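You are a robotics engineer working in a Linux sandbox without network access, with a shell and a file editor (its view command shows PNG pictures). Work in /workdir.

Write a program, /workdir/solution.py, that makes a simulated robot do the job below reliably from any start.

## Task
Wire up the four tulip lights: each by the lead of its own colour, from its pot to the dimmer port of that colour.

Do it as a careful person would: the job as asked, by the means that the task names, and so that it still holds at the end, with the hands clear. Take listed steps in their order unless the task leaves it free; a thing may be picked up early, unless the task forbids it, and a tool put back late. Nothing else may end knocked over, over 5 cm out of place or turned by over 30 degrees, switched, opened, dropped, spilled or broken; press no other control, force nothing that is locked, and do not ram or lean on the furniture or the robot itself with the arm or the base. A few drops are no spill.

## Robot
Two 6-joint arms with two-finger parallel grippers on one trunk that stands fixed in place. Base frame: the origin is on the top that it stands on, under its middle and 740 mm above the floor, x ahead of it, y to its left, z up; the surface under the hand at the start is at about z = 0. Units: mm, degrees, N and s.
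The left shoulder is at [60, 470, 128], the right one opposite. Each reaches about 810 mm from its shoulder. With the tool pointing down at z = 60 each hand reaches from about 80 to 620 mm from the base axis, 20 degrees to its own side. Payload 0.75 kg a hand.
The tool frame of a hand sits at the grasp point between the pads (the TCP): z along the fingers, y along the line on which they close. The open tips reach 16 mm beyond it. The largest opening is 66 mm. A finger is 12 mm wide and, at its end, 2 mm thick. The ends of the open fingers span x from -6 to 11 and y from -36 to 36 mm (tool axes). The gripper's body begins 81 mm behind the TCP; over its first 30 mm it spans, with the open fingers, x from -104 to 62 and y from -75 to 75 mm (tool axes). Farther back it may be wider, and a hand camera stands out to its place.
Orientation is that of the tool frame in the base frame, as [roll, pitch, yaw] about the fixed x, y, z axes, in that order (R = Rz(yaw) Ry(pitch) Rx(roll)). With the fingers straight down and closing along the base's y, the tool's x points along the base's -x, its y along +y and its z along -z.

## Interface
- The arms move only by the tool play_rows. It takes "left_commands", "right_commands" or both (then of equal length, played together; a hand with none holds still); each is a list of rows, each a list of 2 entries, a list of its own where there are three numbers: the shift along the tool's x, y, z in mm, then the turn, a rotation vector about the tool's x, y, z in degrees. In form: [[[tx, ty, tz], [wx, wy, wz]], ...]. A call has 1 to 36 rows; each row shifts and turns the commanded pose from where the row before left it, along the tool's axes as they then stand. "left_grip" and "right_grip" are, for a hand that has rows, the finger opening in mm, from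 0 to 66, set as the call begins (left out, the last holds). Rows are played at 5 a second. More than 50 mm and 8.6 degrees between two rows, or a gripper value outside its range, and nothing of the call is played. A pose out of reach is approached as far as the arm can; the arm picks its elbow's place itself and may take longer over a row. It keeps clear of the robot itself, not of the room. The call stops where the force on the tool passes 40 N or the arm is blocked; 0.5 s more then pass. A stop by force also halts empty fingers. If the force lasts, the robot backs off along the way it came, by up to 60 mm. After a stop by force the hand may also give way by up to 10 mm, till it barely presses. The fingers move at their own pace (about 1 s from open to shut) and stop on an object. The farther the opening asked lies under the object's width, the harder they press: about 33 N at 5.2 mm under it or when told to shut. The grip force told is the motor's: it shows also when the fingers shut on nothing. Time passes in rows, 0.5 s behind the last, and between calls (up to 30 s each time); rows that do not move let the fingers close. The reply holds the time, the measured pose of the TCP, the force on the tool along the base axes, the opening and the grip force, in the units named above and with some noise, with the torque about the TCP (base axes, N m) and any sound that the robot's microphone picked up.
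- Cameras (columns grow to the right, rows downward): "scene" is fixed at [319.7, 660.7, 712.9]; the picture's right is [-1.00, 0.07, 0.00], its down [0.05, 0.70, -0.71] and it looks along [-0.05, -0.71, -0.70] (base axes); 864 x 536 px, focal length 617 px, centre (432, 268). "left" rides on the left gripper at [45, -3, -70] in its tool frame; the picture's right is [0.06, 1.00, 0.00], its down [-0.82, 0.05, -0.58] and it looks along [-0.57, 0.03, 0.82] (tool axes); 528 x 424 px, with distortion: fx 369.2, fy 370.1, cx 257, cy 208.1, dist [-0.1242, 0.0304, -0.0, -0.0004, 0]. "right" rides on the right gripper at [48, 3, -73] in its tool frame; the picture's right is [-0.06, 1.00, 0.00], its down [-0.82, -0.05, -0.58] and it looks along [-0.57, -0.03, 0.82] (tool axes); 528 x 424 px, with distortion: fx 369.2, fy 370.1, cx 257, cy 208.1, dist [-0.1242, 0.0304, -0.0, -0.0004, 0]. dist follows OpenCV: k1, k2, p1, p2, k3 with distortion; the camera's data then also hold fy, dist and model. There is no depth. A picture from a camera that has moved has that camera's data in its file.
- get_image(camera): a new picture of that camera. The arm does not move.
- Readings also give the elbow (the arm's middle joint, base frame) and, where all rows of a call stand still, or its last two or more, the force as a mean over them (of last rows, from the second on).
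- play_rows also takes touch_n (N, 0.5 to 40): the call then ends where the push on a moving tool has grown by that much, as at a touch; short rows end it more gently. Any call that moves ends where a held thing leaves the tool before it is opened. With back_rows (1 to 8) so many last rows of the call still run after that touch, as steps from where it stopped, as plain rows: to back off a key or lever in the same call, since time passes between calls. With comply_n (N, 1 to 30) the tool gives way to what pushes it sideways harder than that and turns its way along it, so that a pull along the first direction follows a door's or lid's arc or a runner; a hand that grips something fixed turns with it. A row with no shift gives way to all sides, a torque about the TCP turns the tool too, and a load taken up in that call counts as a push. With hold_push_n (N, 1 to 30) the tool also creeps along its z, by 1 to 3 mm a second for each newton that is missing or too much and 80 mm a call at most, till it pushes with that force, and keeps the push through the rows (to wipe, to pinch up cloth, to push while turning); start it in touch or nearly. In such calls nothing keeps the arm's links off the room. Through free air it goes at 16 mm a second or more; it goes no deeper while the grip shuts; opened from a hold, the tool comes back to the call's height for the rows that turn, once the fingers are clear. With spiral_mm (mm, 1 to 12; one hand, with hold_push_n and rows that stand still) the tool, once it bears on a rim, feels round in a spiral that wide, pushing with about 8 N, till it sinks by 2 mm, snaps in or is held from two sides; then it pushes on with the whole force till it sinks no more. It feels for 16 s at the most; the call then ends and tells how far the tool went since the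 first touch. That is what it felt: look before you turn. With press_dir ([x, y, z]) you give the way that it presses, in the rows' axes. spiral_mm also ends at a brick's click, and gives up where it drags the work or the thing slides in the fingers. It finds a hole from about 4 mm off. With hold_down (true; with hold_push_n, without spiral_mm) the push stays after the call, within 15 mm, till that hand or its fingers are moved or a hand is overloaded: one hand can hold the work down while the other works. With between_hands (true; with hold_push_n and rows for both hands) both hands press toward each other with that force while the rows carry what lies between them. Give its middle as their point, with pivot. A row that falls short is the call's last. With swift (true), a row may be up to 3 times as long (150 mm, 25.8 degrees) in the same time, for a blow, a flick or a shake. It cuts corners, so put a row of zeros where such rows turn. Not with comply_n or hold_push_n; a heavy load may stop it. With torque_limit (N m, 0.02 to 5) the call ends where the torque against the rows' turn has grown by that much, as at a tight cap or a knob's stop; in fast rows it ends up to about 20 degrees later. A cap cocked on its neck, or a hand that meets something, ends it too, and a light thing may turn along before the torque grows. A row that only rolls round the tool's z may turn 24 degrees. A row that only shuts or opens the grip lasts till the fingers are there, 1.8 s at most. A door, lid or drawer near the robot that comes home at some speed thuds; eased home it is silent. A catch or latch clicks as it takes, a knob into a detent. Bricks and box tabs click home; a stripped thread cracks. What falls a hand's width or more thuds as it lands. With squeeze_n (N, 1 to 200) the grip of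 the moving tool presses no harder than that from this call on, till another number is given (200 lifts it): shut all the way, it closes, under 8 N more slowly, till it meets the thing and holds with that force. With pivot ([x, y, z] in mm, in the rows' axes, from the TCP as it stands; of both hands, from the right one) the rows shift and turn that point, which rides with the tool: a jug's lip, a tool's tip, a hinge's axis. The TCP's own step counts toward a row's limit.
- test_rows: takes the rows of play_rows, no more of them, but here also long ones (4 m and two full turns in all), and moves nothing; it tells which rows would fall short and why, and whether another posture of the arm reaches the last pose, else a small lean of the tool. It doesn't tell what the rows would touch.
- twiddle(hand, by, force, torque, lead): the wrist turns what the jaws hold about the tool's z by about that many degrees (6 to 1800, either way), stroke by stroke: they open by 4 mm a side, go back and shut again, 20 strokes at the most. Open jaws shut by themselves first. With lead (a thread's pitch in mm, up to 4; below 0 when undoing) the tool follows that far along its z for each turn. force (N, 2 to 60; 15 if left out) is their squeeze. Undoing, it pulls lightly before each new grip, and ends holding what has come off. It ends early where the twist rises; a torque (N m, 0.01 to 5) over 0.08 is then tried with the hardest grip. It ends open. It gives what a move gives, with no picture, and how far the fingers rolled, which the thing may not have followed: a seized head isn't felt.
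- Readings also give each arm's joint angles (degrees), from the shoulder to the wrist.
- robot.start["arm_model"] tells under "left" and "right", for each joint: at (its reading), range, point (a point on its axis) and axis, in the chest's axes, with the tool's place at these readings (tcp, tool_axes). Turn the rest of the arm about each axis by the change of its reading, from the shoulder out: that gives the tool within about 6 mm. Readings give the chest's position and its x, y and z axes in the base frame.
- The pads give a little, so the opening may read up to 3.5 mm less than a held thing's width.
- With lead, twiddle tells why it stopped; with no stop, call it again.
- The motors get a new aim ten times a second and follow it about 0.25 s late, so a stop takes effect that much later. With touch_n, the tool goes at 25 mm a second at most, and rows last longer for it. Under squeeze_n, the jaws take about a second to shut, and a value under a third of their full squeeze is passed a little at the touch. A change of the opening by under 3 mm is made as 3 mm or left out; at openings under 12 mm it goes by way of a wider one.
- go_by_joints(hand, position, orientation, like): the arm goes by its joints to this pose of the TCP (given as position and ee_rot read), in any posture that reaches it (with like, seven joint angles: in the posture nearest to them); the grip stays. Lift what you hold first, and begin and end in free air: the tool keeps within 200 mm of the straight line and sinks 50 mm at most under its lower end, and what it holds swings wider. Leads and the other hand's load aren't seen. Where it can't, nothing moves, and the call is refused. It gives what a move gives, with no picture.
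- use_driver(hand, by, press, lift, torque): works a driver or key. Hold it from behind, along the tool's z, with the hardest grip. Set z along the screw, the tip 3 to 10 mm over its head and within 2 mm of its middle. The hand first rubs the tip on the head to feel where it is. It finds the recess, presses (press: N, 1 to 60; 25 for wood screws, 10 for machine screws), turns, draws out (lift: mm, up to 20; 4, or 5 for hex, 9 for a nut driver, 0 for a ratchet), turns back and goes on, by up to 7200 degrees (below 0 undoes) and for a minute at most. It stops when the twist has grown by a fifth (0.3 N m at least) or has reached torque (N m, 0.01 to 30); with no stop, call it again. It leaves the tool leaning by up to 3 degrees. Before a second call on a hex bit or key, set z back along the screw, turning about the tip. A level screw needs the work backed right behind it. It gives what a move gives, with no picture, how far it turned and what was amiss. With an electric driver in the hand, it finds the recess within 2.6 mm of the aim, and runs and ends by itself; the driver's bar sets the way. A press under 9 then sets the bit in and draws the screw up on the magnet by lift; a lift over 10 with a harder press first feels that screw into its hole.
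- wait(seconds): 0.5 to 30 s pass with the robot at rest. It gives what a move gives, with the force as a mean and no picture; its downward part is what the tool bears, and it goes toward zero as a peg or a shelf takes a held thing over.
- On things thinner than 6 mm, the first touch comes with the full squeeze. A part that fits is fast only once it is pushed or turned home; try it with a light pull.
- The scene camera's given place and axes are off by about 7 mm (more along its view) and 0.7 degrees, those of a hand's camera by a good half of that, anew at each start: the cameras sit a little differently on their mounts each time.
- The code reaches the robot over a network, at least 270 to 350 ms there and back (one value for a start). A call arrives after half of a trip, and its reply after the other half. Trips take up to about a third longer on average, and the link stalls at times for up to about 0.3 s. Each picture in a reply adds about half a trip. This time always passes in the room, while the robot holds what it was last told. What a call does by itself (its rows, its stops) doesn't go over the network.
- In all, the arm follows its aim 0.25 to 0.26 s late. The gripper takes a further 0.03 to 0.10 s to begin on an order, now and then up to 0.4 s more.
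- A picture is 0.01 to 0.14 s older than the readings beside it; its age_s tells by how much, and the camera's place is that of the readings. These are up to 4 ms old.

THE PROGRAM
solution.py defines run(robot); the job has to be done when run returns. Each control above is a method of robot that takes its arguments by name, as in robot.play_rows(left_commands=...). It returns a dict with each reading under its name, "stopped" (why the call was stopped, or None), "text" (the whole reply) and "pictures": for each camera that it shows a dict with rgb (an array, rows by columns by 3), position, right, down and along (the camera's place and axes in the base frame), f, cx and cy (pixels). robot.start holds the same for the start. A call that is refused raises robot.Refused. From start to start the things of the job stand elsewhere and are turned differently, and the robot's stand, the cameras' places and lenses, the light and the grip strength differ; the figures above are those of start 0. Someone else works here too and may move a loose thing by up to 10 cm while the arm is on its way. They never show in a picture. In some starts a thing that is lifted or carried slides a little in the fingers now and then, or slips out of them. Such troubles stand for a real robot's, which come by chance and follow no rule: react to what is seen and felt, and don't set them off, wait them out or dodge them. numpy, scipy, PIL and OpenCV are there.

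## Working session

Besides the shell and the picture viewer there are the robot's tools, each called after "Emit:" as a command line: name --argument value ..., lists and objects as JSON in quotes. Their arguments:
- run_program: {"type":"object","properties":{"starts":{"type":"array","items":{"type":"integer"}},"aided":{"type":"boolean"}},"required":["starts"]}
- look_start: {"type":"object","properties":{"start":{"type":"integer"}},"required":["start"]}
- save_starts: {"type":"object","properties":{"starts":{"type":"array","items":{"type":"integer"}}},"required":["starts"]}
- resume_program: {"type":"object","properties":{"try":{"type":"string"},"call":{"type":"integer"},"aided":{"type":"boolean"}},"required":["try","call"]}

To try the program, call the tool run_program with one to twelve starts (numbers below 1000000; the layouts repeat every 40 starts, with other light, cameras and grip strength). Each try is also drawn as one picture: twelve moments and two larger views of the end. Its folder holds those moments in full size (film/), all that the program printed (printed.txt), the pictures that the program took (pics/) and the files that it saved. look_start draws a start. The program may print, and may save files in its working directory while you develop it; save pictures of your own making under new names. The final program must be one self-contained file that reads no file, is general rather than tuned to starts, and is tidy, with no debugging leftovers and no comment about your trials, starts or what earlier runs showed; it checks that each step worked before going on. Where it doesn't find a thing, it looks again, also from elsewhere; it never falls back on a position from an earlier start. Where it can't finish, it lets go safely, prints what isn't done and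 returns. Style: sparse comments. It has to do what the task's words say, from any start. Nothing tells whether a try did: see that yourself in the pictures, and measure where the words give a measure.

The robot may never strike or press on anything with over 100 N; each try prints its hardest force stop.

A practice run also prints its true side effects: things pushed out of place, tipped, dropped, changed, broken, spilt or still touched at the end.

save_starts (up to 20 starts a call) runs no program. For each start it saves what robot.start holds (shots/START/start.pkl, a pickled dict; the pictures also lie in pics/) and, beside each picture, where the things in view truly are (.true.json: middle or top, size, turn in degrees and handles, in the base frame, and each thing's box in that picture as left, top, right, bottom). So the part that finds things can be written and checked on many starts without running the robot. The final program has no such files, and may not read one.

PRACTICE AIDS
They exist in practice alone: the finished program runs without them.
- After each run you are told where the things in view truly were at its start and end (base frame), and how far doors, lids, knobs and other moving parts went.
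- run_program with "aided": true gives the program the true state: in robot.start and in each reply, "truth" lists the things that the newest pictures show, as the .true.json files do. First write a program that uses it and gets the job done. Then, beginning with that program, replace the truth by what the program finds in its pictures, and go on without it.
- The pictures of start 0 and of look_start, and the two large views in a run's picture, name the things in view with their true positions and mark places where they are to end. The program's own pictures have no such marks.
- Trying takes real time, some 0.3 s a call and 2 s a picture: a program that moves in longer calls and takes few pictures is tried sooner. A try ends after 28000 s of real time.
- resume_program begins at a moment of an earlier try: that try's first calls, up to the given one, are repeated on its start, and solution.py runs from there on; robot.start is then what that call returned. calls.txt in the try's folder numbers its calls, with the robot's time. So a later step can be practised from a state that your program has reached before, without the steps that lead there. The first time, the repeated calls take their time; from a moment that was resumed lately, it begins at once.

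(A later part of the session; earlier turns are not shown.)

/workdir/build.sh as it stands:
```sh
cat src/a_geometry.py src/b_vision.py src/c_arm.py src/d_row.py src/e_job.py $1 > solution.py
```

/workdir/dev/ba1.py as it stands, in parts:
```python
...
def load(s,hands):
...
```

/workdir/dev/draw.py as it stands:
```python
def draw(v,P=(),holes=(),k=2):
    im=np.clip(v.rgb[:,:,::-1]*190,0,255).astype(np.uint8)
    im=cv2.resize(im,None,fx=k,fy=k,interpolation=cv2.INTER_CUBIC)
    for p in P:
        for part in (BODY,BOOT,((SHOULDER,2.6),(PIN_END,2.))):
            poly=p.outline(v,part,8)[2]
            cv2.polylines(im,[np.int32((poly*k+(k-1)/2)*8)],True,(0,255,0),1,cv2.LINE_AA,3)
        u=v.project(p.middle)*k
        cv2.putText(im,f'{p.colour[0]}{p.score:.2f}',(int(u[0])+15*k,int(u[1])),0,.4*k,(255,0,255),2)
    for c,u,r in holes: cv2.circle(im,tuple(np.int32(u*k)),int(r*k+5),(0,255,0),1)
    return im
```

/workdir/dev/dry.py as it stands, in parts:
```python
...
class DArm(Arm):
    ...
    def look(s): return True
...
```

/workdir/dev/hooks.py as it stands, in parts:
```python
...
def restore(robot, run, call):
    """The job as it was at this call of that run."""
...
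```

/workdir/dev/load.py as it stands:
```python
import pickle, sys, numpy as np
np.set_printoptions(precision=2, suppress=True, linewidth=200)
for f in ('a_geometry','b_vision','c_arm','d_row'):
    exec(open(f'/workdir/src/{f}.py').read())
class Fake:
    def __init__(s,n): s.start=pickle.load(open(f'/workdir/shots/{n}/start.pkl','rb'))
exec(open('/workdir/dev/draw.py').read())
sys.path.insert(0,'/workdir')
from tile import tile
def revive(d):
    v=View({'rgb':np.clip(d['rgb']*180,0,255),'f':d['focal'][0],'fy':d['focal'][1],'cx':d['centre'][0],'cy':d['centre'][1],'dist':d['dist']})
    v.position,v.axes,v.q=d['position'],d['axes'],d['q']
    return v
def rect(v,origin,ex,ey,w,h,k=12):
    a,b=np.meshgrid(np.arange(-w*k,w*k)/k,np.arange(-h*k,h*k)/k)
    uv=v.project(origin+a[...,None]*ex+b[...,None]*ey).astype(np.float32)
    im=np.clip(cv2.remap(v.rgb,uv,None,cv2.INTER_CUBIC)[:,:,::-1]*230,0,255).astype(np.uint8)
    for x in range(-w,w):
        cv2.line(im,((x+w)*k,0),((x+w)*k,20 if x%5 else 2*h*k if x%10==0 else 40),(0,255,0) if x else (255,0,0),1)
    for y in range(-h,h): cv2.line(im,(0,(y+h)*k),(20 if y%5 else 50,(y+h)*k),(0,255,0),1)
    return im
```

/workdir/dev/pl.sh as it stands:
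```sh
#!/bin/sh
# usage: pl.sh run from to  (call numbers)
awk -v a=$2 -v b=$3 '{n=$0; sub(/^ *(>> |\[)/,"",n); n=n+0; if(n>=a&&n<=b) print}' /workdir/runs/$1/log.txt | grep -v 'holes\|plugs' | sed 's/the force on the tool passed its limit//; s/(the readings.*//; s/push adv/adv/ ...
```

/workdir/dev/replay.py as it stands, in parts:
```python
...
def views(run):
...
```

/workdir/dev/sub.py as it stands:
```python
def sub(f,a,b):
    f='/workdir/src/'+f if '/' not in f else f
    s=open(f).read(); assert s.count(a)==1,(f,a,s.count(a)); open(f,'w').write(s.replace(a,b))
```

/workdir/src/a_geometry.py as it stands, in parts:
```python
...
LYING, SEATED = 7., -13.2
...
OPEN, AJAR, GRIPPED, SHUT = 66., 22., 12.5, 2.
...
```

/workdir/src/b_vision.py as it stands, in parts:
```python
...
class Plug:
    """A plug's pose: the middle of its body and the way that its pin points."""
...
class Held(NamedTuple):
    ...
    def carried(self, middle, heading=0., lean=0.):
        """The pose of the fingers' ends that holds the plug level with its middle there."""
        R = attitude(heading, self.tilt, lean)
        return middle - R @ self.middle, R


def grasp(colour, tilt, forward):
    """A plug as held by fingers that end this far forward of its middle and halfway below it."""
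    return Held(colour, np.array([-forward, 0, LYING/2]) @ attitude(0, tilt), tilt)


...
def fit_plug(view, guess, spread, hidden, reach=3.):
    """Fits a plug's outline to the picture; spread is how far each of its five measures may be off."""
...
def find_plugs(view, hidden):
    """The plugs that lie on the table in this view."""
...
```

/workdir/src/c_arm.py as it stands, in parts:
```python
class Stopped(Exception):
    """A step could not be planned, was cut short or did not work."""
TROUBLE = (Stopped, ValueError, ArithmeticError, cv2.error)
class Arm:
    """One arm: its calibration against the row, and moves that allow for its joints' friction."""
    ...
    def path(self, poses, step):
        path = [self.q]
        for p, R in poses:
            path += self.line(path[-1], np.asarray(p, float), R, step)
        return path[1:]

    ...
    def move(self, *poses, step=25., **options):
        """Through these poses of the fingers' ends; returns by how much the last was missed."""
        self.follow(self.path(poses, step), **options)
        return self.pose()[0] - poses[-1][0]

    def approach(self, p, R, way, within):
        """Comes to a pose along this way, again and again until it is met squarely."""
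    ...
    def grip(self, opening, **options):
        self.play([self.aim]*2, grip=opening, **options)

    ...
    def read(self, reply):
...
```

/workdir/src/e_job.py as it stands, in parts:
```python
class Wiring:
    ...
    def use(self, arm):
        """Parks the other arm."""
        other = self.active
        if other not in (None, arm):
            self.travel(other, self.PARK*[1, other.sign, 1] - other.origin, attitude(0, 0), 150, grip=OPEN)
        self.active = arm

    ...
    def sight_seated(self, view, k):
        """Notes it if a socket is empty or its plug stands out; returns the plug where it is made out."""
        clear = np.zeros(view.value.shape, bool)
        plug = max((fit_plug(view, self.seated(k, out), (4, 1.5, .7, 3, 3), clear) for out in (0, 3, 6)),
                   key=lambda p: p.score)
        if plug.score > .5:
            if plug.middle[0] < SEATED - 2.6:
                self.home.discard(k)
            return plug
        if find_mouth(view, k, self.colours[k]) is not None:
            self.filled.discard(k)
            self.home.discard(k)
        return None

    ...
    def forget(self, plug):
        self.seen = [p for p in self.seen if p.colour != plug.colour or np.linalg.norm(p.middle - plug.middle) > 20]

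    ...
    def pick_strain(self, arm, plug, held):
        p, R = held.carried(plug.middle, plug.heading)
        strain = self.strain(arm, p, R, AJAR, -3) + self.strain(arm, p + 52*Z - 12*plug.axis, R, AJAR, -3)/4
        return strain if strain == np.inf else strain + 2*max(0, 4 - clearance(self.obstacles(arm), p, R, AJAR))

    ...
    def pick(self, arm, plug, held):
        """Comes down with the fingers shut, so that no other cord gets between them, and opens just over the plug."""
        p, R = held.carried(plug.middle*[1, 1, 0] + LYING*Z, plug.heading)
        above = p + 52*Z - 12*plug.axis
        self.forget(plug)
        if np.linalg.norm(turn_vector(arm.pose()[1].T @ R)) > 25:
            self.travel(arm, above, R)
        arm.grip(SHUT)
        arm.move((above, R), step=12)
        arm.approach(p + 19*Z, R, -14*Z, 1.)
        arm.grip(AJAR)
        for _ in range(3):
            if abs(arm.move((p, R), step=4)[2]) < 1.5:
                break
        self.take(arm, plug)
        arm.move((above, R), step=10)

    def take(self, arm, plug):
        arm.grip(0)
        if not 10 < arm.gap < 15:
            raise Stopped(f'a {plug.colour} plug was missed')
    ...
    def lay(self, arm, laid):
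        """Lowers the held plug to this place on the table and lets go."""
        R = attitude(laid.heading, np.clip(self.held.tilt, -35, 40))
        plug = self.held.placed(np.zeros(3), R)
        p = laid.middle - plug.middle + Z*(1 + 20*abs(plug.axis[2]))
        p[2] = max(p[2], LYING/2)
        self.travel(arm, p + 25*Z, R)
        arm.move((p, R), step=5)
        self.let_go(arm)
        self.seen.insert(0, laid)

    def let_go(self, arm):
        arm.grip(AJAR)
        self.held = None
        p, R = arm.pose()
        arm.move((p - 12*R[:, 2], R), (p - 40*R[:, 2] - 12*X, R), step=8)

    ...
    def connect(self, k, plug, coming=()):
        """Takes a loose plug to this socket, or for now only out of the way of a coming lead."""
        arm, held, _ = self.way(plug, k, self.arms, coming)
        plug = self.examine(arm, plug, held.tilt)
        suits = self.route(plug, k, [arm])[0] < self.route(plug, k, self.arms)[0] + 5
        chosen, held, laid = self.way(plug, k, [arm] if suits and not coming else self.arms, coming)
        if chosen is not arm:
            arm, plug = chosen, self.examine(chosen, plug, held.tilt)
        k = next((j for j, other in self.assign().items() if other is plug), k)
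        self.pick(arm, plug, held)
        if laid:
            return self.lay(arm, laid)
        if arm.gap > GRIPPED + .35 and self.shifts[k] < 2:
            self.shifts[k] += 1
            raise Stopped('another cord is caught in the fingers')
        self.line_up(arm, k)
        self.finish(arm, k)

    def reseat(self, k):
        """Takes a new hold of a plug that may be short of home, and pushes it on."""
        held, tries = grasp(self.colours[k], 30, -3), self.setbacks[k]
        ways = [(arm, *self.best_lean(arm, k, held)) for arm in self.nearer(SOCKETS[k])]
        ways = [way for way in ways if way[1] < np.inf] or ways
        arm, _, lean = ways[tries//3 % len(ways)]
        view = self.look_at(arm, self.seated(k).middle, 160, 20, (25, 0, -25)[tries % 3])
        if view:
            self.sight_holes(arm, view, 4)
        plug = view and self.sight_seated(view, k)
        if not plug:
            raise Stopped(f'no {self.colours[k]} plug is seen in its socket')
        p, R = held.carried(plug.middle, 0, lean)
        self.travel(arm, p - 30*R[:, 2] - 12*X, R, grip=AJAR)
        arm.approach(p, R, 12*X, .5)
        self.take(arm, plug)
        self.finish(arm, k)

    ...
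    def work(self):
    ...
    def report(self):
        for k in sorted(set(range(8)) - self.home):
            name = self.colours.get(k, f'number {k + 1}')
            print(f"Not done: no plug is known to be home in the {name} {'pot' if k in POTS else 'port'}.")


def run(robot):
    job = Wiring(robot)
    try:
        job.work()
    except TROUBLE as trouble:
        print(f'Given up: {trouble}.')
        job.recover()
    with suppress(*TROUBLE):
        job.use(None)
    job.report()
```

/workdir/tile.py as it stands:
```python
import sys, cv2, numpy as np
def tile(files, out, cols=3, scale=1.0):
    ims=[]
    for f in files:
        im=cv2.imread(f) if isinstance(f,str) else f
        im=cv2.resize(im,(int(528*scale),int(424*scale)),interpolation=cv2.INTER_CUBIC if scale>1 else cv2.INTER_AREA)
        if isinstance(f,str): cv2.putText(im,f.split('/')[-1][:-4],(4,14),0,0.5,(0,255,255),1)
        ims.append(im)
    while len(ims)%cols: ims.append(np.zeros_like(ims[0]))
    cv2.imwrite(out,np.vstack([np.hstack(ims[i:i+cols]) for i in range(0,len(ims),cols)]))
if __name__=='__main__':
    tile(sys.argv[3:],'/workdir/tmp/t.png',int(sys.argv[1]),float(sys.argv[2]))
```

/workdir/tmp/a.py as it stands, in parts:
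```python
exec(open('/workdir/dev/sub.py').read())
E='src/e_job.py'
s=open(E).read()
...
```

View /workdir/tmp/t.png

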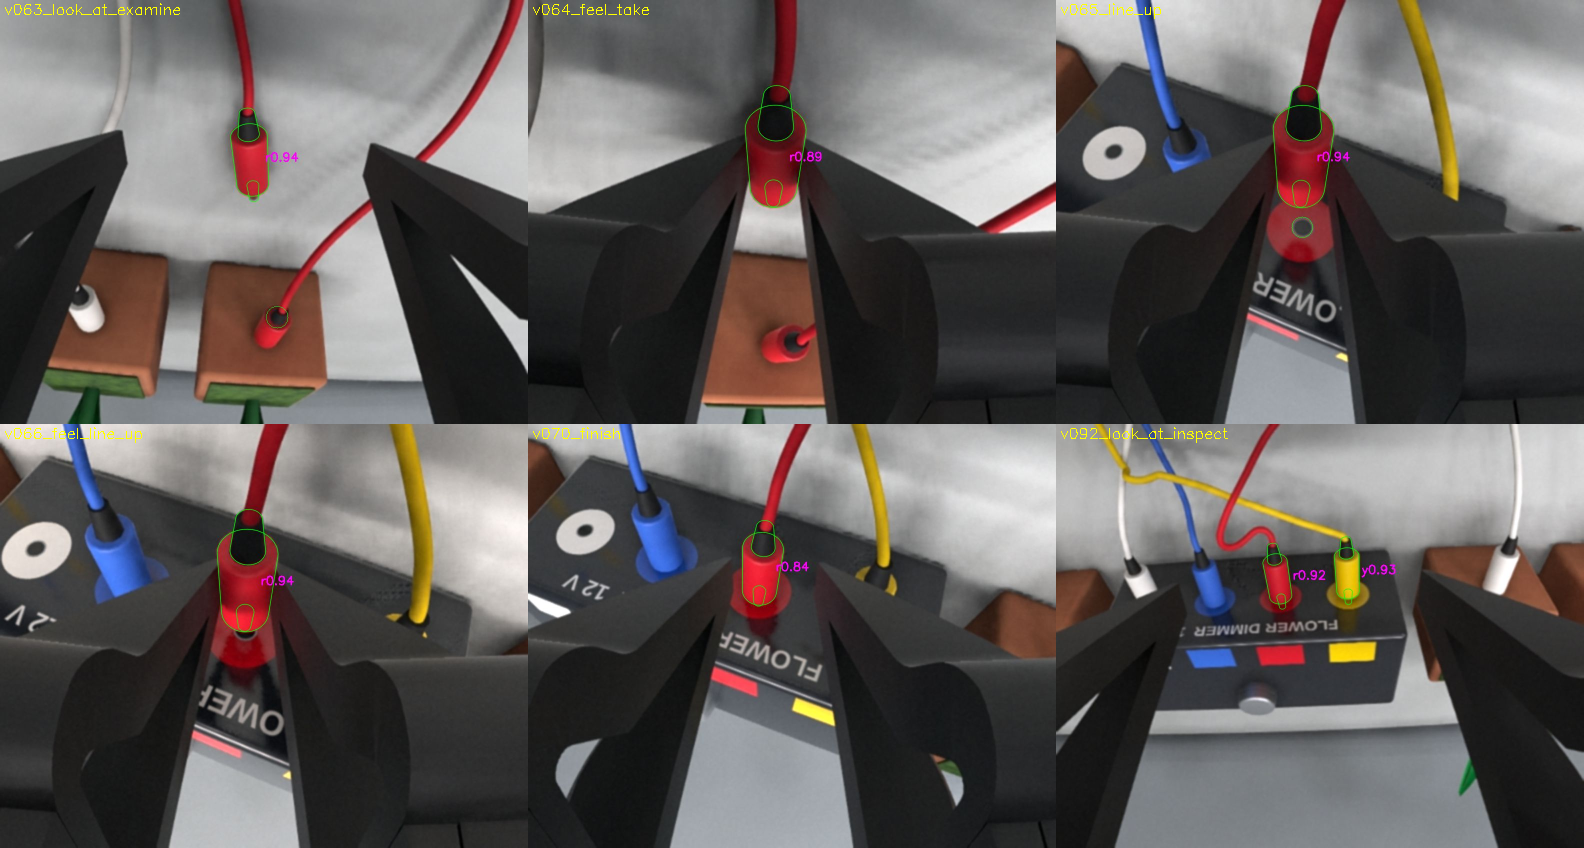

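```bash
cd /workdir && ls dev; tail -n 20 $(ls -t dev/x*.py | head -1); python3 - <<'E'
import sys; sys.path.insert(0,'dev')
from sub import sub
sub('e_job.py', '''        p, R = held.carried(plug.middle*[1, 1, 0] + LYING*Z, plug.heading)
        above = p + 52*Z - 12*plug.axis
        self.forget(plug)
''', '''        middle = plug.middle*[1, 1, 0] + LYING*Z
        p, R = held.carried(middle, plug.heading)
        above = p + 52*Z - 12*plug.axis
        self.forget(plug)
''')
sub('e_job.py', '''        arm.grip(AJAR)
        for _ in range(3):
            if abs(arm.move((p, R), step=4)[2]) < 1.5:
                break
        self.take(arm, plug)
        arm.move((above, R), step=10)

    def take(self, arm, plug):
        arm.grip(0)
        if not''', '''        # A gap wider than the plug tells of a cord that is caught with it: the plug's ends are tried then.
        for held in held, *(grasp(plug.colour, held.tilt, forward) for forward in (-9, 9, -6)):
            p = held.carried(middle, plug.heading)[0]
            arm.grip(AJAR)
            for _ in range(3):
                if abs(arm.move((p, R), step=4)[2]) < 1.5:
                    break
            arm.grip(0)
            if arm.gap < GRIPPED + .4:
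                break
        self.take(arm, plug)
        arm.move((p + 10*Z - 22*plug.axis, R), (p + 52*Z - 22*plug.axis, R), step=8)

    def take(self, arm, plug):
        if not''')
sub('e_job.py', '''        arm.approach(p, R, 12*X, .5)
        self.take''', '''        arm.approach(p, R, 12*X, .5)
        arm.grip(0)
        self.take''')
sub('e_job.py', '''        if arm.gap > GRIPPED + .35 and self.shifts[k] < 2:
            self.shifts[k] += 1
            raise Stopped('another cord is caught in the fingers')
''', '')
sub('e_job.py', '''                self.let_go(arm)

    def put_back''', '''                self.let_go(arm)
        self.held = None

    def put_back''')
sub('e_job.py', "p + 52*Z - 12*plug.axis, R, AJAR, -3)/4", "p + 52*Z - 16*plug.axis, R, AJAR, -3)/4")
sub('e_job.py', "SEATED - 2.6", "SEATED - 2.2")
E
```

```text
__pycache__
ba1.py
common.py
det1.py
draw.py
dry.py
exp1.py
exp2.py
exp3.py
exp4.py
geo.py
geo2.py
geo3.py
hooks.py
id1.py
kin.py
load.py
pl.sh
reach.py
replay.py
routes.py
rows.py
stiff.py
sub.py
t_det.py
t_plug.py
t_tangle.py
vis0.py
x1.py
x2.py
x3.py
def _run(robot):
    job = restore(robot, '017_start1', 158); arm = job.active; force = advance = lift = 0
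    _, _, points, axes = arm.chain.forward(arm.q + arm.errors[:6])
    levers = np.cross(axes, arm.pose()[0] + arm.origin - points)
    C = np.radians(levers.T) @ (levers/1000/arm.STIFFNESS[:, None])
    w, v = np.linalg.eigh(C); print('compliance', w, v[:, -1])
    along, up, give = arm.rates(); aim = arm.aim + along*6
    arm.play([aim + give*8]*3)
    d = v[:, -1]*np.sign(v[0, -1]); soft = levers @ d/1000/arm.STIFFNESS
    def state(tag):
        p, R, _, _ = arm.chain.forward(arm.q)
        print(tag, 'lead', np.linalg.norm(arm.command[0] - p).round(1), np.linalg.norm(turn_vector(R.T @ arm.command[1])).round(1), arm.force.round(), np.linalg.norm(arm.force).round())
    for L in (60, 74, 78, 82, 86, 90, 95, 99, 104):
        a = arm.q + soft*L/w[-1]; globals()['tell'] = lambda a: 0
        cut = arm.press([a]*3); state(f'L{L} cut{cut}')
        arm.press([arm.aim]*3); state('  again')
        arm.look(); arm.press([arm.aim]*3); state('  after look')
        if np.linalg.norm(arm.force) < 10: break
    r = robot.get_image(camera='left'); print(list(r.keys()))
```

```bash
cd /workdir && cat > dev/res.sh <<'E'
#!/bin/sh
# usage: res.sh RUN CALL : builds a solution that goes on with the work from that state
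cat dev/hooks.py > tmp/extra.py
cat >> tmp/extra.py <<F
def _run(robot):
    job = restore(robot, '$1', $2); job.prepare = lambda: None
    try: job.work()
    except TROUBLE as trouble: print('Given up', trouble)
    job.use(None); job.report()
F
sh build.sh tmp/extra.py
E
sh dev/res.sh 024_start27 250
```

```text
(no output)
```

Emit:
resume_program --try "024_start27" --call 250 --aided true

```text
start 27: the program crashed; ended at 1028 s after 281 calls; force stops 2, the hardest at 40 N; side effects: none; picture: runs/025_start27/film.png
truly, at the start (base frame, mm): red lead middle [142.0, 129.0, 3.0]; red plug middle [246.0, 177.0, 7.0], turned -83.0 degrees; red plug middle [254.0, 106.0, 7.0], turned -83.0 degrees; white lead middle [117.0, -95.0, 3.0]; white plug middle [222.0, -51.0, 7.0], turned -86.0 degrees; white plug middle [228.0, -122.0, 7.0], turned -86.0 degrees; yellow lead middle [208.0, -188.0, 4.0]; yellow plug middle [325.0, -199.0, 7.0], turned -116.0 degrees; yellow plug middle [294.0, -263.0, 7.0], turned -116.0 degrees; blue lead middle [78.0, -252.0, 3.0]; blue plug middle [188.0, -218.0, 7.0], turned -91.0 degrees; blue plug middle [186.0, -290.0, 7.0], turned -91.0 degrees
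truly, at the end (base frame, mm): red lead middle [239.0, 15.0, 21.0]; red plug middle [336.0, 130.0, 45.0], turned -89.0 degrees; red plug middle [335.0, -99.0, 45.0], turned -91.0 degrees; white lead middle [239.0, -70.0, 19.0]; white plug middle [336.0, 35.0, 45.0], turned -90.0 degrees; white plug middle [336.0, -183.0, 45.0], turned -90.0 degrees; yellow lead middle [250.0, -190.0, 25.0]; yellow plug middle [335.0, -58.0, 45.0], turned -88.0 degrees; yellow plug middle [336.0, -275.0, 45.0], turned -90.0 degrees; blue lead middle [241.0, -248.0, 20.0]; blue plug middle [336.0, -141.0, 45.0], turned -90.0 degrees; blue plug middle [336.0, -370.0, 45.0], turned -90.0 degrees
Traceback (most recent call last):
  File "solution.py", line 1544, in run
    pickle.dump((D.V, D.spy.log, D.moves, [a.fingers for a in D.job.arms], D.states), open('views.pkl', 'wb'))
    ~~~~~~~~~~~^^^^^^^^^^^^^^^^^^^^^^^^^^^^^^^^^^^^^^^^^^^^^^^^^^^^^^^^^^^^^^^^^^^^^^^^^^^^^^^^^^^^^^^^^^^^^^^
AttributeError: Can't get local object '_run.<locals>.<lambda>'
```

```bash
cd /workdir && sed -i 's/job.prepare = lambda: None/Wiring.prepare = lambda j: None/' dev/res.sh && sh dev/pl.sh 025_start27 0 300 170 | grep -v ' adv ' | head -60; ls runs/025_start27 | tr '\n' ' '
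```

```text
[0 v-1] === connect 5 [-120.7 -1.9 6.9] h5.2 r-0.9 s0.91 8.586181164195054
[2 v0] examined [-116.7 -0.5 7. ] h-37.7 r-0.5 s0.92 T[10. -1.3 -0.8] h-38 r0
[2 v0] pick right Held(colour='white', middle=array([ 0.85, 0. , -4.53]), tilt=30)
[6 v0] approach 0.88
[21 v1] held [-6.7 -0.2 -0.2] 28.5 gap 13.5 | [-115. 2.3 6.4] h-38.4 r1.5 s0.73 T[ 9.3 -2.1 -0.2] h-39 r1
 >> 23 stopped in row 8 (right hand): at 40 N 
[23 v1] connect STOPPED stopped in row 8 (right hand): at 40 N 
[23 v1] recover
[23 v1] lay [-70. -60. 7.] h0.8 r0.0 s0.00 
 >> 24 stopped in row 4 (right hand): at 40 N 
[26 v1] search
[32 v3] === connect 3 [-93.5 223.8 6.9] h13.0 r-0.4 s0.87 0.0
[34 v4] examined [-93.4 224.1 6.7] h13.2 r-0.2 s0.94 T[ 9.7 -1.9 -0.5] h13 r0
[34 v4] pick right Held(colour='red', middle=array([ 0.85, 0. , -4.53]), tilt=30)
[38 v4] approach 0.33
[42 v5] held [ 0.9 -0.1 -5.3] 30.3 gap 12.7 | [-93.2 224.4 6.5] h13.3 r-0.1 s0.84 T[ 9.5 -2.2 -0.3] h13 r0
[46 v6] mouth 3 [ 0.17 -0.15]
[46 v6] held [ 0.7 -0.2 -5.1] 29.9 gap 12.7 | [-46.2 17.3 41.6] h-0.1 r0.3 s0.93 T[ 9.6 -2. -0.4] h0 r0
[48 v6] approach 0.58
[49 v7] held [ 0.8 -0.1 -5.3] 30.0 gap 12.7 | [-25.6 20.3 44.5] h0.1 r-0.4 s0.88 T[10. -1.1 -1.3] h0 r0
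[58 v8] held [ 1. -0.2 -5.4] 26.7 gap 12.7 | [-18.9 21.1 44.4] h-0.5 r2.8 s0.85 T[ 9.3 -1.8 -1.2] h0 r3
[60 v9] held [ 1. -0.1 -5.4] 26.6 gap 12.7 | [-18.4 21. 44.1] h-0.2 r2.8 s0.84 T[ 9.8 -1.7 -0.9] h0 r3
[62 v10] held [ 1. -0.1 -5.4] 26.6 gap 12.7 | [-18.4 20.9 44.3] h-0.3 r2.8 s0.84 T[ 9.7 -1.6 -1.1] h0 r3
[64 v11] held [ 1. -0.1 -5.5] 26.7 gap 12.7 | [-17.7 20.6 44.3] h-0.0 r2.7 s0.83 T[10.1 -1.3 -1. ] h0 r3
 >> 65 heard: snap
[67 v11] pushed True
[68 v12] held [ 1. -0.1 -5.6] 26.9 gap 12.7 | [-14. 21.2 44.7] h-0.4 r2.6 s0.78 T[ 9.3 -1.9 -1.4] h0 r3
[71 v13] seated 3 [-14.5 21.4 45. ] h-0.3 r2.0 s0.82 T[ 9.9 -2.2 -1.7] h0 r3
[71 v13] === connect 5 [-95.3 -65.7 7. ] h-72.7 r-0.4 s0.79 3.689272657596966
[81 v18] connect STOPPED a white plug is not where it was seen
[81 v18] recover
[81 v18] search
 >> 122 right hand out of reach, approached as far as the arm can: row 10 (row 10: the arm would meet the robot's body
[123 v33] search STOPPED the hand did not get where it was sent
[123 v33] recover
[123 v33] search
[165 v49] search STOPPED a white plug was not found
[165 v49] recover
[165 v49] search
[191 v58] === connect 5 [-120.6 -38.3 6.9] h110.4 r0.1 s0.53 61.11520334237365
[201 v63] examined [-94. -58.2 7. ] h-54.8 r0.1 s0.52 T[ 9.3 -2.7 0.4] h-55 r-10
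[201 v63] pick right Held(colour='white', middle=array([ 0.85, 0. , -4.53]), tilt=30)
[205 v63] approach 0.55
[209 v64] held [-6.3 0.2 -9. ] -5.6 gap 12.7 | [-92. -60.8 13.1] h-51.2 r35.8 s0.37 T[ 8.3 -0.1 -7.7] h-54 r0
[209 v64] connect STOPPED a white plug does not sit right in the fingers
[209 v64] recover
[211 v64] search
[231 v71] === connect 5 [-96.4 -55. 7. ] h-54.5 r-0.2 s0.61 25.34566855459946
[233 v72] examined [-96. -57.5 7. ] h-50.8 r-0.5 s0.61 T[8.2 1.6 0.3] h-54 r-9
[233 v72] pick right Held(colour='white', middle=array([ 0.85, 0. , -4.53]), tilt=30)
[236 v72] approach 0.81
[240 v73] held [ 0.8 -0.2 -5.2] 29.8 gap 12.7 | [-95.3 -58. 6.5] h-51.7 r0.3 s0.82 T[ 9.5 -1.9 -1.1] h-51 r1
[244 v74] mouth 5 [0.06 0.15]
[244 v74] held [ 0.9 -0.1 -5.4] 29.6 gap 12.7 | [-43.1 -62.5 45.4] h-0.6 r0.3 s0.92 T[ 9.4 -1.4 -2.1] h0 r0
[248 v74] approach 0.23
[249 v75] held [ 1. -0.1 -5.6] 29.6 gap 12.7 | [-26.2 -63.4 45.4] h-0.6 r0.2 s0.91 T[ 9.5 -1.5 -2.1] h0 r0
[257 v76] held [ 1. -0.1 -5.7] 29.6 gap 12.7 | [-19.6 -63.1 45.5] h-0.4 r-0.1 s0.79 T[ 9.9 -1.7 -2.2] h0 r0
[259 v77] held [ 1. -0.1 -5.7] 29.6 gap 12.7 | [-19.2 -63.2 45.5] h-0.8 r-0.1 s0.80 T[10.5 -1.7 -2.2] h-1 r0
[261 v78] held [ 1. -0.1 -5.7] 29.6 gap 12.7 | [-18.1 -63. 45.5] h-0.6 r-0.1 s0.82 T[ 9.4 -1.8 -2.1] h-1 r0
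[263 v79] held [ 1. -0.1 -5.7] 29.5 gap 12.7 | [-17.7 -63. 45.5] h-0.7 r-0.1 s0.83 T[ 9.9 -1.9 -2.2] h-1 r0
calls.txt film film.png log.txt pics printed.txt solution.py start.pkl v000_look_at_examine.jpg v001_feel_take.jpg v002_look_at_search.jpg v003_look_at_search.jpg v004_look_at_examine.jpg v005_feel_take.jpg v006_line_up.jpg v007_feel_line_up.jpg v008_feel_push.jpg v009_feel_push.jpg v010_feel_push.jpg v011_feel_push.jpg v012_feel_finish.jpg v013_finish.jpg v014_look_at_examine.jpg v015_look_at_examine.jpg v016_look_at_examine.jpg v017_look_at_examine.jpg v018_look_at_examine.jpg v019_look_at_search.jpg v020_look_at_search.jpg v021_look_at_search.jpg v022_look_at_search.jpg v023_look_at_search.jpg v024_look_at_search.jpg v025_look_at_search.jpg v026_look_at_search.jpg v027_look_at_search.jpg v028_look_at_search.jpg v029_look_at_search.jpg v030_look_at_search.jpg v031_look_at_search.jpg v032_look_at_search.jpg v033_look_at_search.jpg v034_look_at_search.jpg v035_look_at_search.jpg v036_look_at_search.jpg v037_look_at_search.jpg v038_look_at_search.jpg v039_look_at_search.jpg v040_look_at_search.jpg v041_look_at_search.jpg v042_look_at_search.jpg v043_look_at_search.jpg v044_look_at_search.jpg v045_look_at_search.jpg v046_look_at_search.jpg v047_look_at_search.jpg v048_look_at_search.jpg v049_look_at_search.jpg v050_look_at_search.jpg v051_look_at_search.jpg v052_look_at_search.jpg v053_look_at_search.jpg v054_look_at_search.jpg v055_look_at_search.jpg v056_look_at_search.jpg v057_look_at_search.jpg v058_look_at_search.jpg v059_look_at_examine.jpg v060_look_at_examine.jpg v061_look_at_examine.jpg v062_look_at_examine.jpg v063_look_at_examine.jpg v064_feel_take.jpg v065_look_at_search.jpg v066_look_at_search.jpg v067_look_at_search.jpg v068_look_at_search.jpg v069_look_at_search.jpg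 v070_look_at_search.jpg v071_look_at_search.jpg v072_look_at_examine.jpg v073_feel_take.jpg v074_line_up.jpg v075_feel_line_up.jpg v076_feel_push.jpg v077_feel_push.jpg v078_feel_push.jpg v079_feel_push.jpg v080_feel_finish.jpg v081_finish.jpg v082_look_at_inspect.jpg v083_look_at_inspect.jpg v084_look_at_inspect.jpg v085_look_at_inspect.jpg views.pkl 
```

```bash
cd /workdir/runs/025_start27 && python3 ../../tile.py 3 1 v001* v003* v014* v015* v016* v017* v063* v064* v072* 2>&1 | tail -1; python3 - <<'E'
import pickle
V, log, moves, fingers, states = pickle.load(open('views.pkl','rb'))
for i,(n,k,r) in enumerate(log[:27]):
    if n=='play_rows': print(i+1, k.get('right_grip'), r['right_finger_gap'], r['right_position'], r['right_ft_force'], r['stopped'])
E
```

```text
Traceback (most recent call last):
  File "<stdin>", line 2, in <module>
EOFError: Ran out of input
```

View /workdir/tmp/t.png

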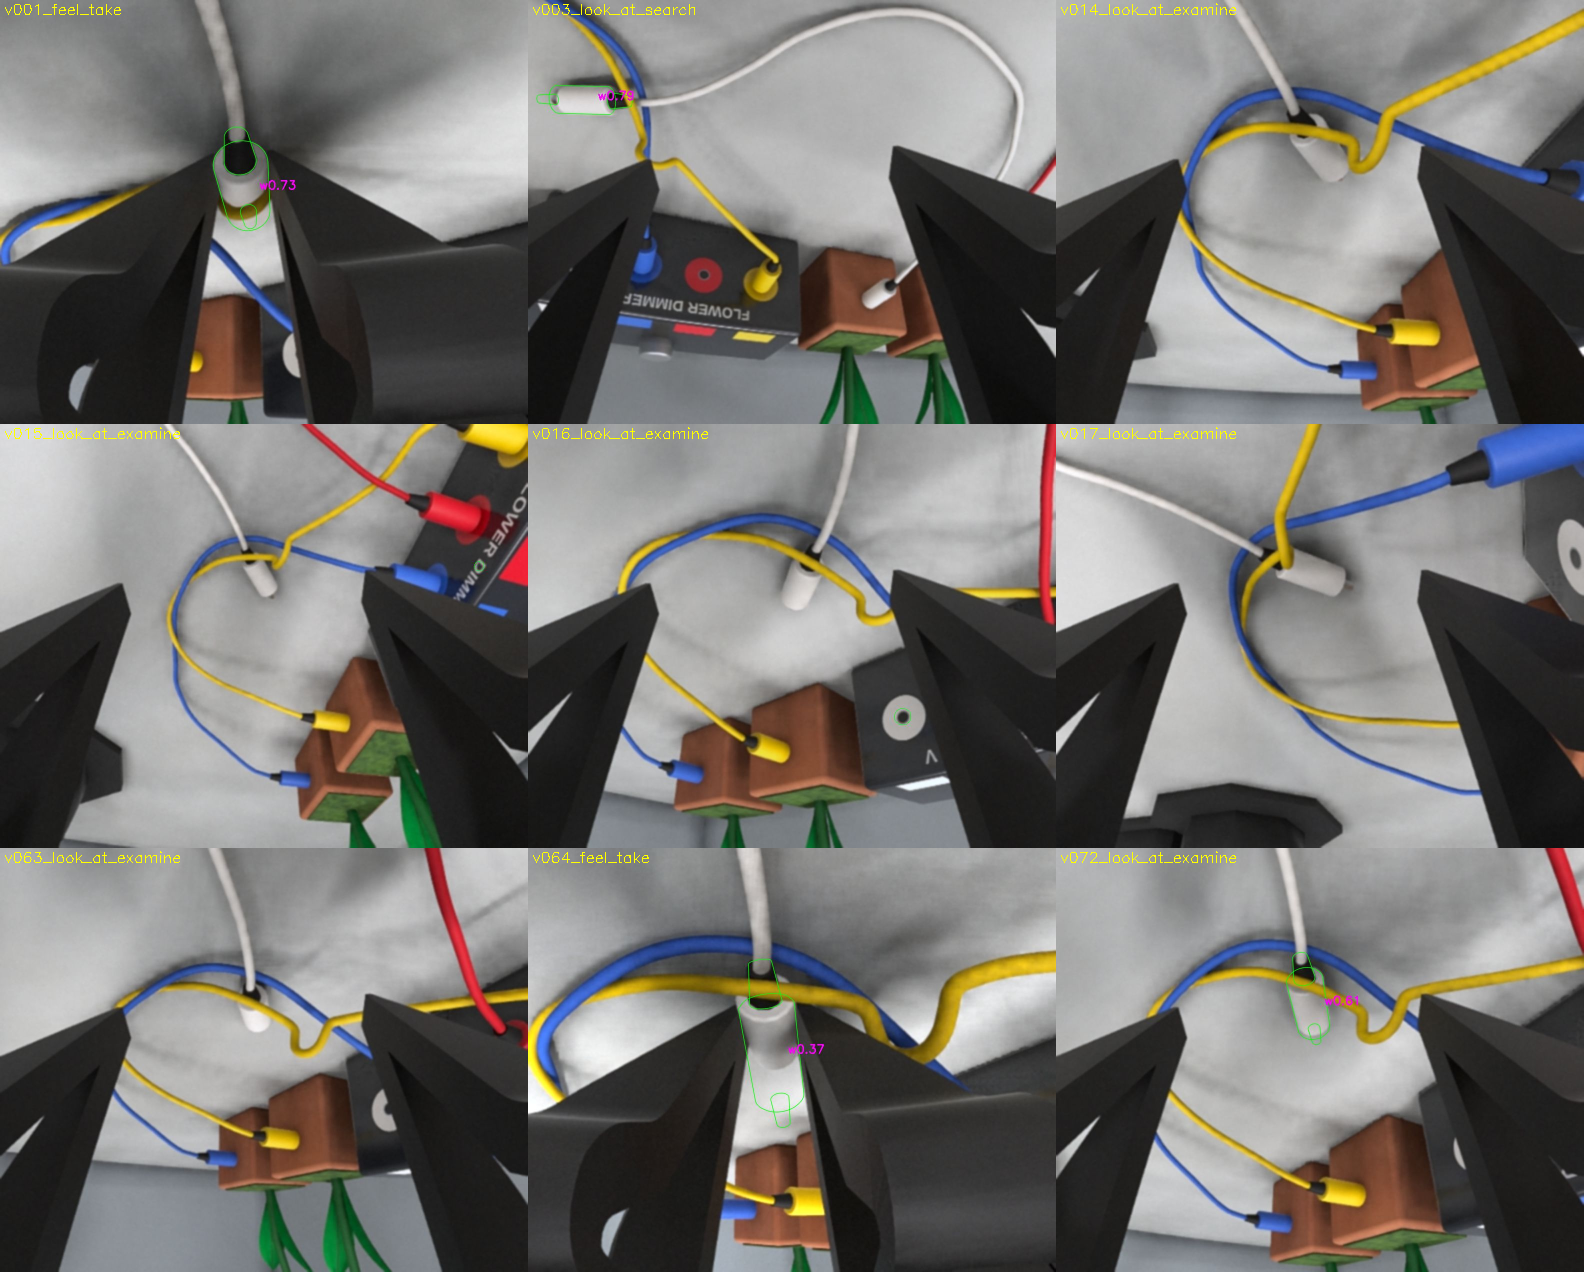

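```bash
cd /workdir/runs/025_start27 && sed -n 250,280p calls.txt | cut -c1-220
```

```text
250 402.0 s get_image
251 404.6 s play_rows
252 404.9 s get_image
253 408.3 s play_rows
254 410.3 s play_rows
255 411.3 s play_rows
256 413.7 s play_rows
257 415.3 s play_rows
258 417.1 s play_rows
259 418.3 s play_rows
260 419.6 s play_rows
261 421.0 s play_rows
262 422.2 s play_rows
263 424.3 s play_rows
264 425.9 s play_rows
265 427.1 s play_rows
266 428.7 s play_rows
267 430.3 s play_rows
268 431.5 s play_rows
269 433.3 s play_rows
270 434.9 s play_rows
271 435.1 s get_image
272 438.2 s play_rows
273 440.5 s play_rows
274 442.6 s play_rows
275 443.9 s play_rows
276 446.1 s play_rows
277 449.8 s play_rows
278 454.0 s play_rows
279 454.3 s get_image
280 459.2 s play_rows
```

```bash
cd /workdir && sed -n '/^def fit_plug/,/^def strip/p' src/b_vision.py; cat dev/replay.py dev/t_det.py; ls runs/025_start27/pics | head -8; ls runs/025_start27/pics | wc -l
```

```text
def fit_plug(view, guess, spread, hidden, reach=3.):
    """Fits a plug's outline to the picture; spread is how far each of its five measures may be off."""
    scale = view.focal[0]/np.linalg.norm(guess.middle - view.position)
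    change, foreign = np.zeros(5), view.foreign[guess.colour]
    hidden = hidden | foreign
    for mm in (reach, reach, .6*reach, 1., .7):
        points, normals, edges, weight, part = plug_edges(view, guess.changed(change), hidden, max(2., mm*scale))
        if len(points) < 30:
            return guess.changed(change*0)

        def miss(c):
            return ((view.project(guess.changed(c).place(points)) - edges)*normals).sum(1)

        for _ in range(3):
            error = miss(change)
            J = np.stack([(miss(change + d*.05) - error)/.05 for d in np.eye(5)], 1)
            w = .3*weight/(1 + (error/max(.7, .25*mm*scale))**2)
            prior = 1/np.square(spread)
            change = change - np.linalg.solve(J.T @ (J*w[:, None]) + np.diag(prior), J.T @ (w*error) + prior*change)
    plug = guess.changed(change)
    good = weight*(np.abs(miss(change)) < max(1., .4*scale))
    agree = [good[part == k].sum()/max((part == k).sum(), least) for k, least in ((0, 40), (1, 16))]
    line = np.linspace(0, 1, 8)[:, None]
    body = share(view.masks[plug.colour], foreign, view.project(plug.along(-8 + 18*line) + 4*Z))
    boot = share(view.masks['dark'], foreign, view.project(plug.along(-22 + 4*line) + Z))
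    plug.score = float(np.sqrt(agree[0]*agree[1])*min(1, body + .35)*min(1, boot + .35))
    return plug


def strip(view, boots, along, across):
import glob
exec(open('/workdir/dev/load.py').read())
def views(run):
    from PIL import Image
    V,log,moves,fingers,states=pickle.load(open(f'/workdir/runs/{run}/views.pkl','rb'))
    files=sorted(f for f in glob.glob(f'/workdir/runs/{run}/pics/*.png') if not f.split('/')[-1].startswith('000'))
    assert len(files)==len(V),(len(files),len(V))
    for i,(d,f) in enumerate(zip(V,files)):
        def get(d=d,f=f):
            v=View(dict(rgb=np.array(Image.open(f).convert('RGB')),f=d['focal'][0],fy=d['focal'][1],cx=d['centre'][0],cy=d['centre'][1],dist=d['dist']))
            v.position,v.axes=d['position'],d['axes']; v.fingers=fingers[d['side']=='right']; return v
        yield i,d,get
exec(open('/workdir/dev/replay.py').read())
import time
hit=0; miss=[]; false=[]; err={}
for run in sys.argv[1:]:
    for i,d,get in views(run):
        if not any(t in d['tag'] for t in ('examine','search','bearings')) or not d['truth']: continue
        if run=='021_start3' and i>112: continue
        v=get(); found=[p for p in find_plugs(v,v.fingers) if p.score>.5 and p.middle[0]<0]
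        T=[Plug(t['name'].split()[0],np.array(t['centre'])-d['origin'],t['yaw']+90) for t in d['truth'] if 'plug' in t['name']]
        for t in T:
            if t.middle[2]>20: continue
            ok=[p for p in found if p.colour==t.colour and np.linalg.norm((p.middle-t.middle)[:2])<18]
            uv=v.project(t.along(np.c_[[-24,0,14]]))
            vis=(sample(v.fingers,uv,1.)<.5).all() and np.linalg.norm(t.middle-v.position)<300 and ((t.middle-v.position)@v.axes[:,2])>30
            if ok: hit+=1; found=[p for p in found if p is not ok[0]]
            elif vis: miss.append((run,i,t.colour))
        false+=[(run,i,p.colour,p.middle.round(),round(p.score,2)) for p in found]
print('hit',hit,'miss',len(miss),[f'{r[4:]}:{i}{c[0]}' for r,i,c in miss]); print('false',false)
291_right.json
291_right.png
293_right.json
293_right.png
313_right.json
313_right.png
322_left.json
322_left.png
174
```

```bash
cd /workdir && cat dev/load.py; cat > tmp/t25.py <<'E'
exec(open('/workdir/dev/load.py').read())
import glob, json
from PIL import Image
V, log, moves, fingers, states = pickle.load(open('/workdir/runs/024_start27/views.pkl','rb'))
class Rb: pass
rb=Rb(); rb.Refused=Exception; rb.start=pickle.load(open('/workdir/runs/024_start27/start.pkl','rb'))
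arms=[Arm(rb,'left'),Arm(rb,'right')]
for a,d,f in zip(arms,states[250][1],fingers): a.__dict__.update(d); a.fingers=f
files=sorted(glob.glob('/workdir/runs/025_start27/pics/*.png'), key=lambda f:int(f.split('/')[-1].split('_')[0]))
print(len(files), files[:3])
def get(i):
    f=files[i+len(files)-86]; j=json.load(open(f[:-4]+'.json')); j['rgb']=np.array(Image.open(f).convert('RGB'))
    arm=arms['right' in f]; rb.get_image=lambda camera: {'pictures':{camera:j}}
    v=arm.look(); v.fingers=arm.fingers; return v
if __name__=='__main__':
  for i in (14,15,16,17,18,59,60,61,62,63,72):
    v=get(i); out=[]
    for rise in (0,-10,10):
        g=Plug('white',[-94,-58,7+14*abs(np.sin(np.radians(rise)))],-55,rise)
        p=fit_plug(v,g,(5,5,.6,12,3),v.fingers); out.append(f'{p.middle.round()} {p.heading:.0f} {p.rise:.0f} s{p.score:.2f}')
    print(i,out,[(p.middle.round(),round(p.score,2)) for p in find_plugs(v,v.fingers)])
E
python3 tmp/t25.py
```

```text
import pickle, sys, numpy as np
np.set_printoptions(precision=2, suppress=True, linewidth=200)
for f in ('a_geometry','b_vision','c_arm','d_row'):
    exec(open(f'/workdir/src/{f}.py').read())
class Fake:
    def __init__(s,n): s.start=pickle.load(open(f'/workdir/shots/{n}/start.pkl','rb'))
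exec(open('/workdir/dev/draw.py').read())
sys.path.insert(0,'/workdir')
from tile import tile
def revive(d):
    v=View({'rgb':np.clip(d['rgb']*180,0,255),'f':d['focal'][0],'fy':d['focal'][1],'cx':d['centre'][0],'cy':d['centre'][1],'dist':d['dist']})
    v.position,v.axes,v.q=d['position'],d['axes'],d['q']
    return v
def rect(v,origin,ex,ey,w,h,k=12):
    a,b=np.meshgrid(np.arange(-w*k,w*k)/k,np.arange(-h*k,h*k)/k)
    uv=v.project(origin+a[...,None]*ex+b[...,None]*ey).astype(np.float32)
    im=np.clip(cv2.remap(v.rgb,uv,None,cv2.INTER_CUBIC)[:,:,::-1]*230,0,255).astype(np.uint8)
    for x in range(-w,w):
        cv2.line(im,((x+w)*k,0),((x+w)*k,20 if x%5 else 2*h*k if x%10==0 else 40),(0,255,0) if x else (255,0,0),1)
    for y in range(-h,h): cv2.line(im,(0,(y+h)*k),(20 if y%5 else 50,(y+h)*k),(0,255,0),1)
    return im
87 ['/workdir/runs/025_start27/pics/291_right.png', '/workdir/runs/025_start27/pics/293_right.png', '/workdir/runs/025_start27/pics/313_right.png']
14 ['[-94. -60.   7.] -50 -3 s0.53', '[-94. -58.   9.] -52 -10 s0.82', '[-96. -56.   9.] -44 9 s0.00'] []
15 ['[-93. -59.   7.] -50 -0 s0.19', '[-93. -59.   9.] -52 -10 s0.23', '[-94. -58.   9.] -47 9 s0.18'] [(array([  9., -37.,   7.]), 0.74), (array([11., 61.,  7.]), 0.67), (array([   8., -319.,    7.]), 0.62), (array([   8., -204.,    7.]), 0.57), (array([ 8., 14.,  7.]), 0.47)]
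16 ['[-93. -59.   7.] -55 -1 s0.21', '[-94. -58.   9.] -52 -10 s0.77', '[-96. -56.   9.] -56 7 s0.10'] []
17 ['[-94. -60.   7.] -47 -1 s0.54', '[-93. -58.   9.] -53 -11 s0.26', '[-93. -58.   9.] -41 9 s0.55'] []
18 ['[-93. -59.   7.] -57 -2 s0.23', '[-94. -58.   9.] -52 -10 s0.77', '[-90. -61.  10.] -53 10 s0.25'] [(array([-87., -67.,   7.]), 0.47)]
59 ['[-94. -58.   7.] -55 -2 s0.59', '[-93. -61.   9.] -52 -9 s0.60', '[-95. -59.   9.] -60 10 s0.00'] [(array([-94., -58.,   7.]), 0.47)]
60 ['[-93. -59.   7.] -55 0 s0.52', '[-94. -59.   9.] -52 -10 s0.08', '[-94. -60.   9.] -57 10 s0.47'] [(array([-93., -59.,   7.]), 0.52)]
61 ['[-94. -60.   7.] -50 -2 s0.19', '[-94. -58.   9.] -52 -11 s0.72', '[-96. -55.   9.] -51 8 s0.08'] []
62 ['[-93. -60.   7.] -51 -3 s0.19', '[-94. -58.   9.] -52 -11 s0.73', '[-96. -55.   9.] -51 7 s0.12'] []
63 ['[-94. -59.   7.] -50 -1 s0.17', '[-94. -58.   9.] -52 -10 s0.80', '[-98. -53.   9.] -49 8 s0.10'] []
72 ['[-97. -56.   7.] -50 -3 s0.70', '[-98. -54.   9.] -51 -10 s0.85', '[-96. -56.   9.] -49 10 s0.56'] [(array([-96., -57.,   7.]), 0.64)]
```

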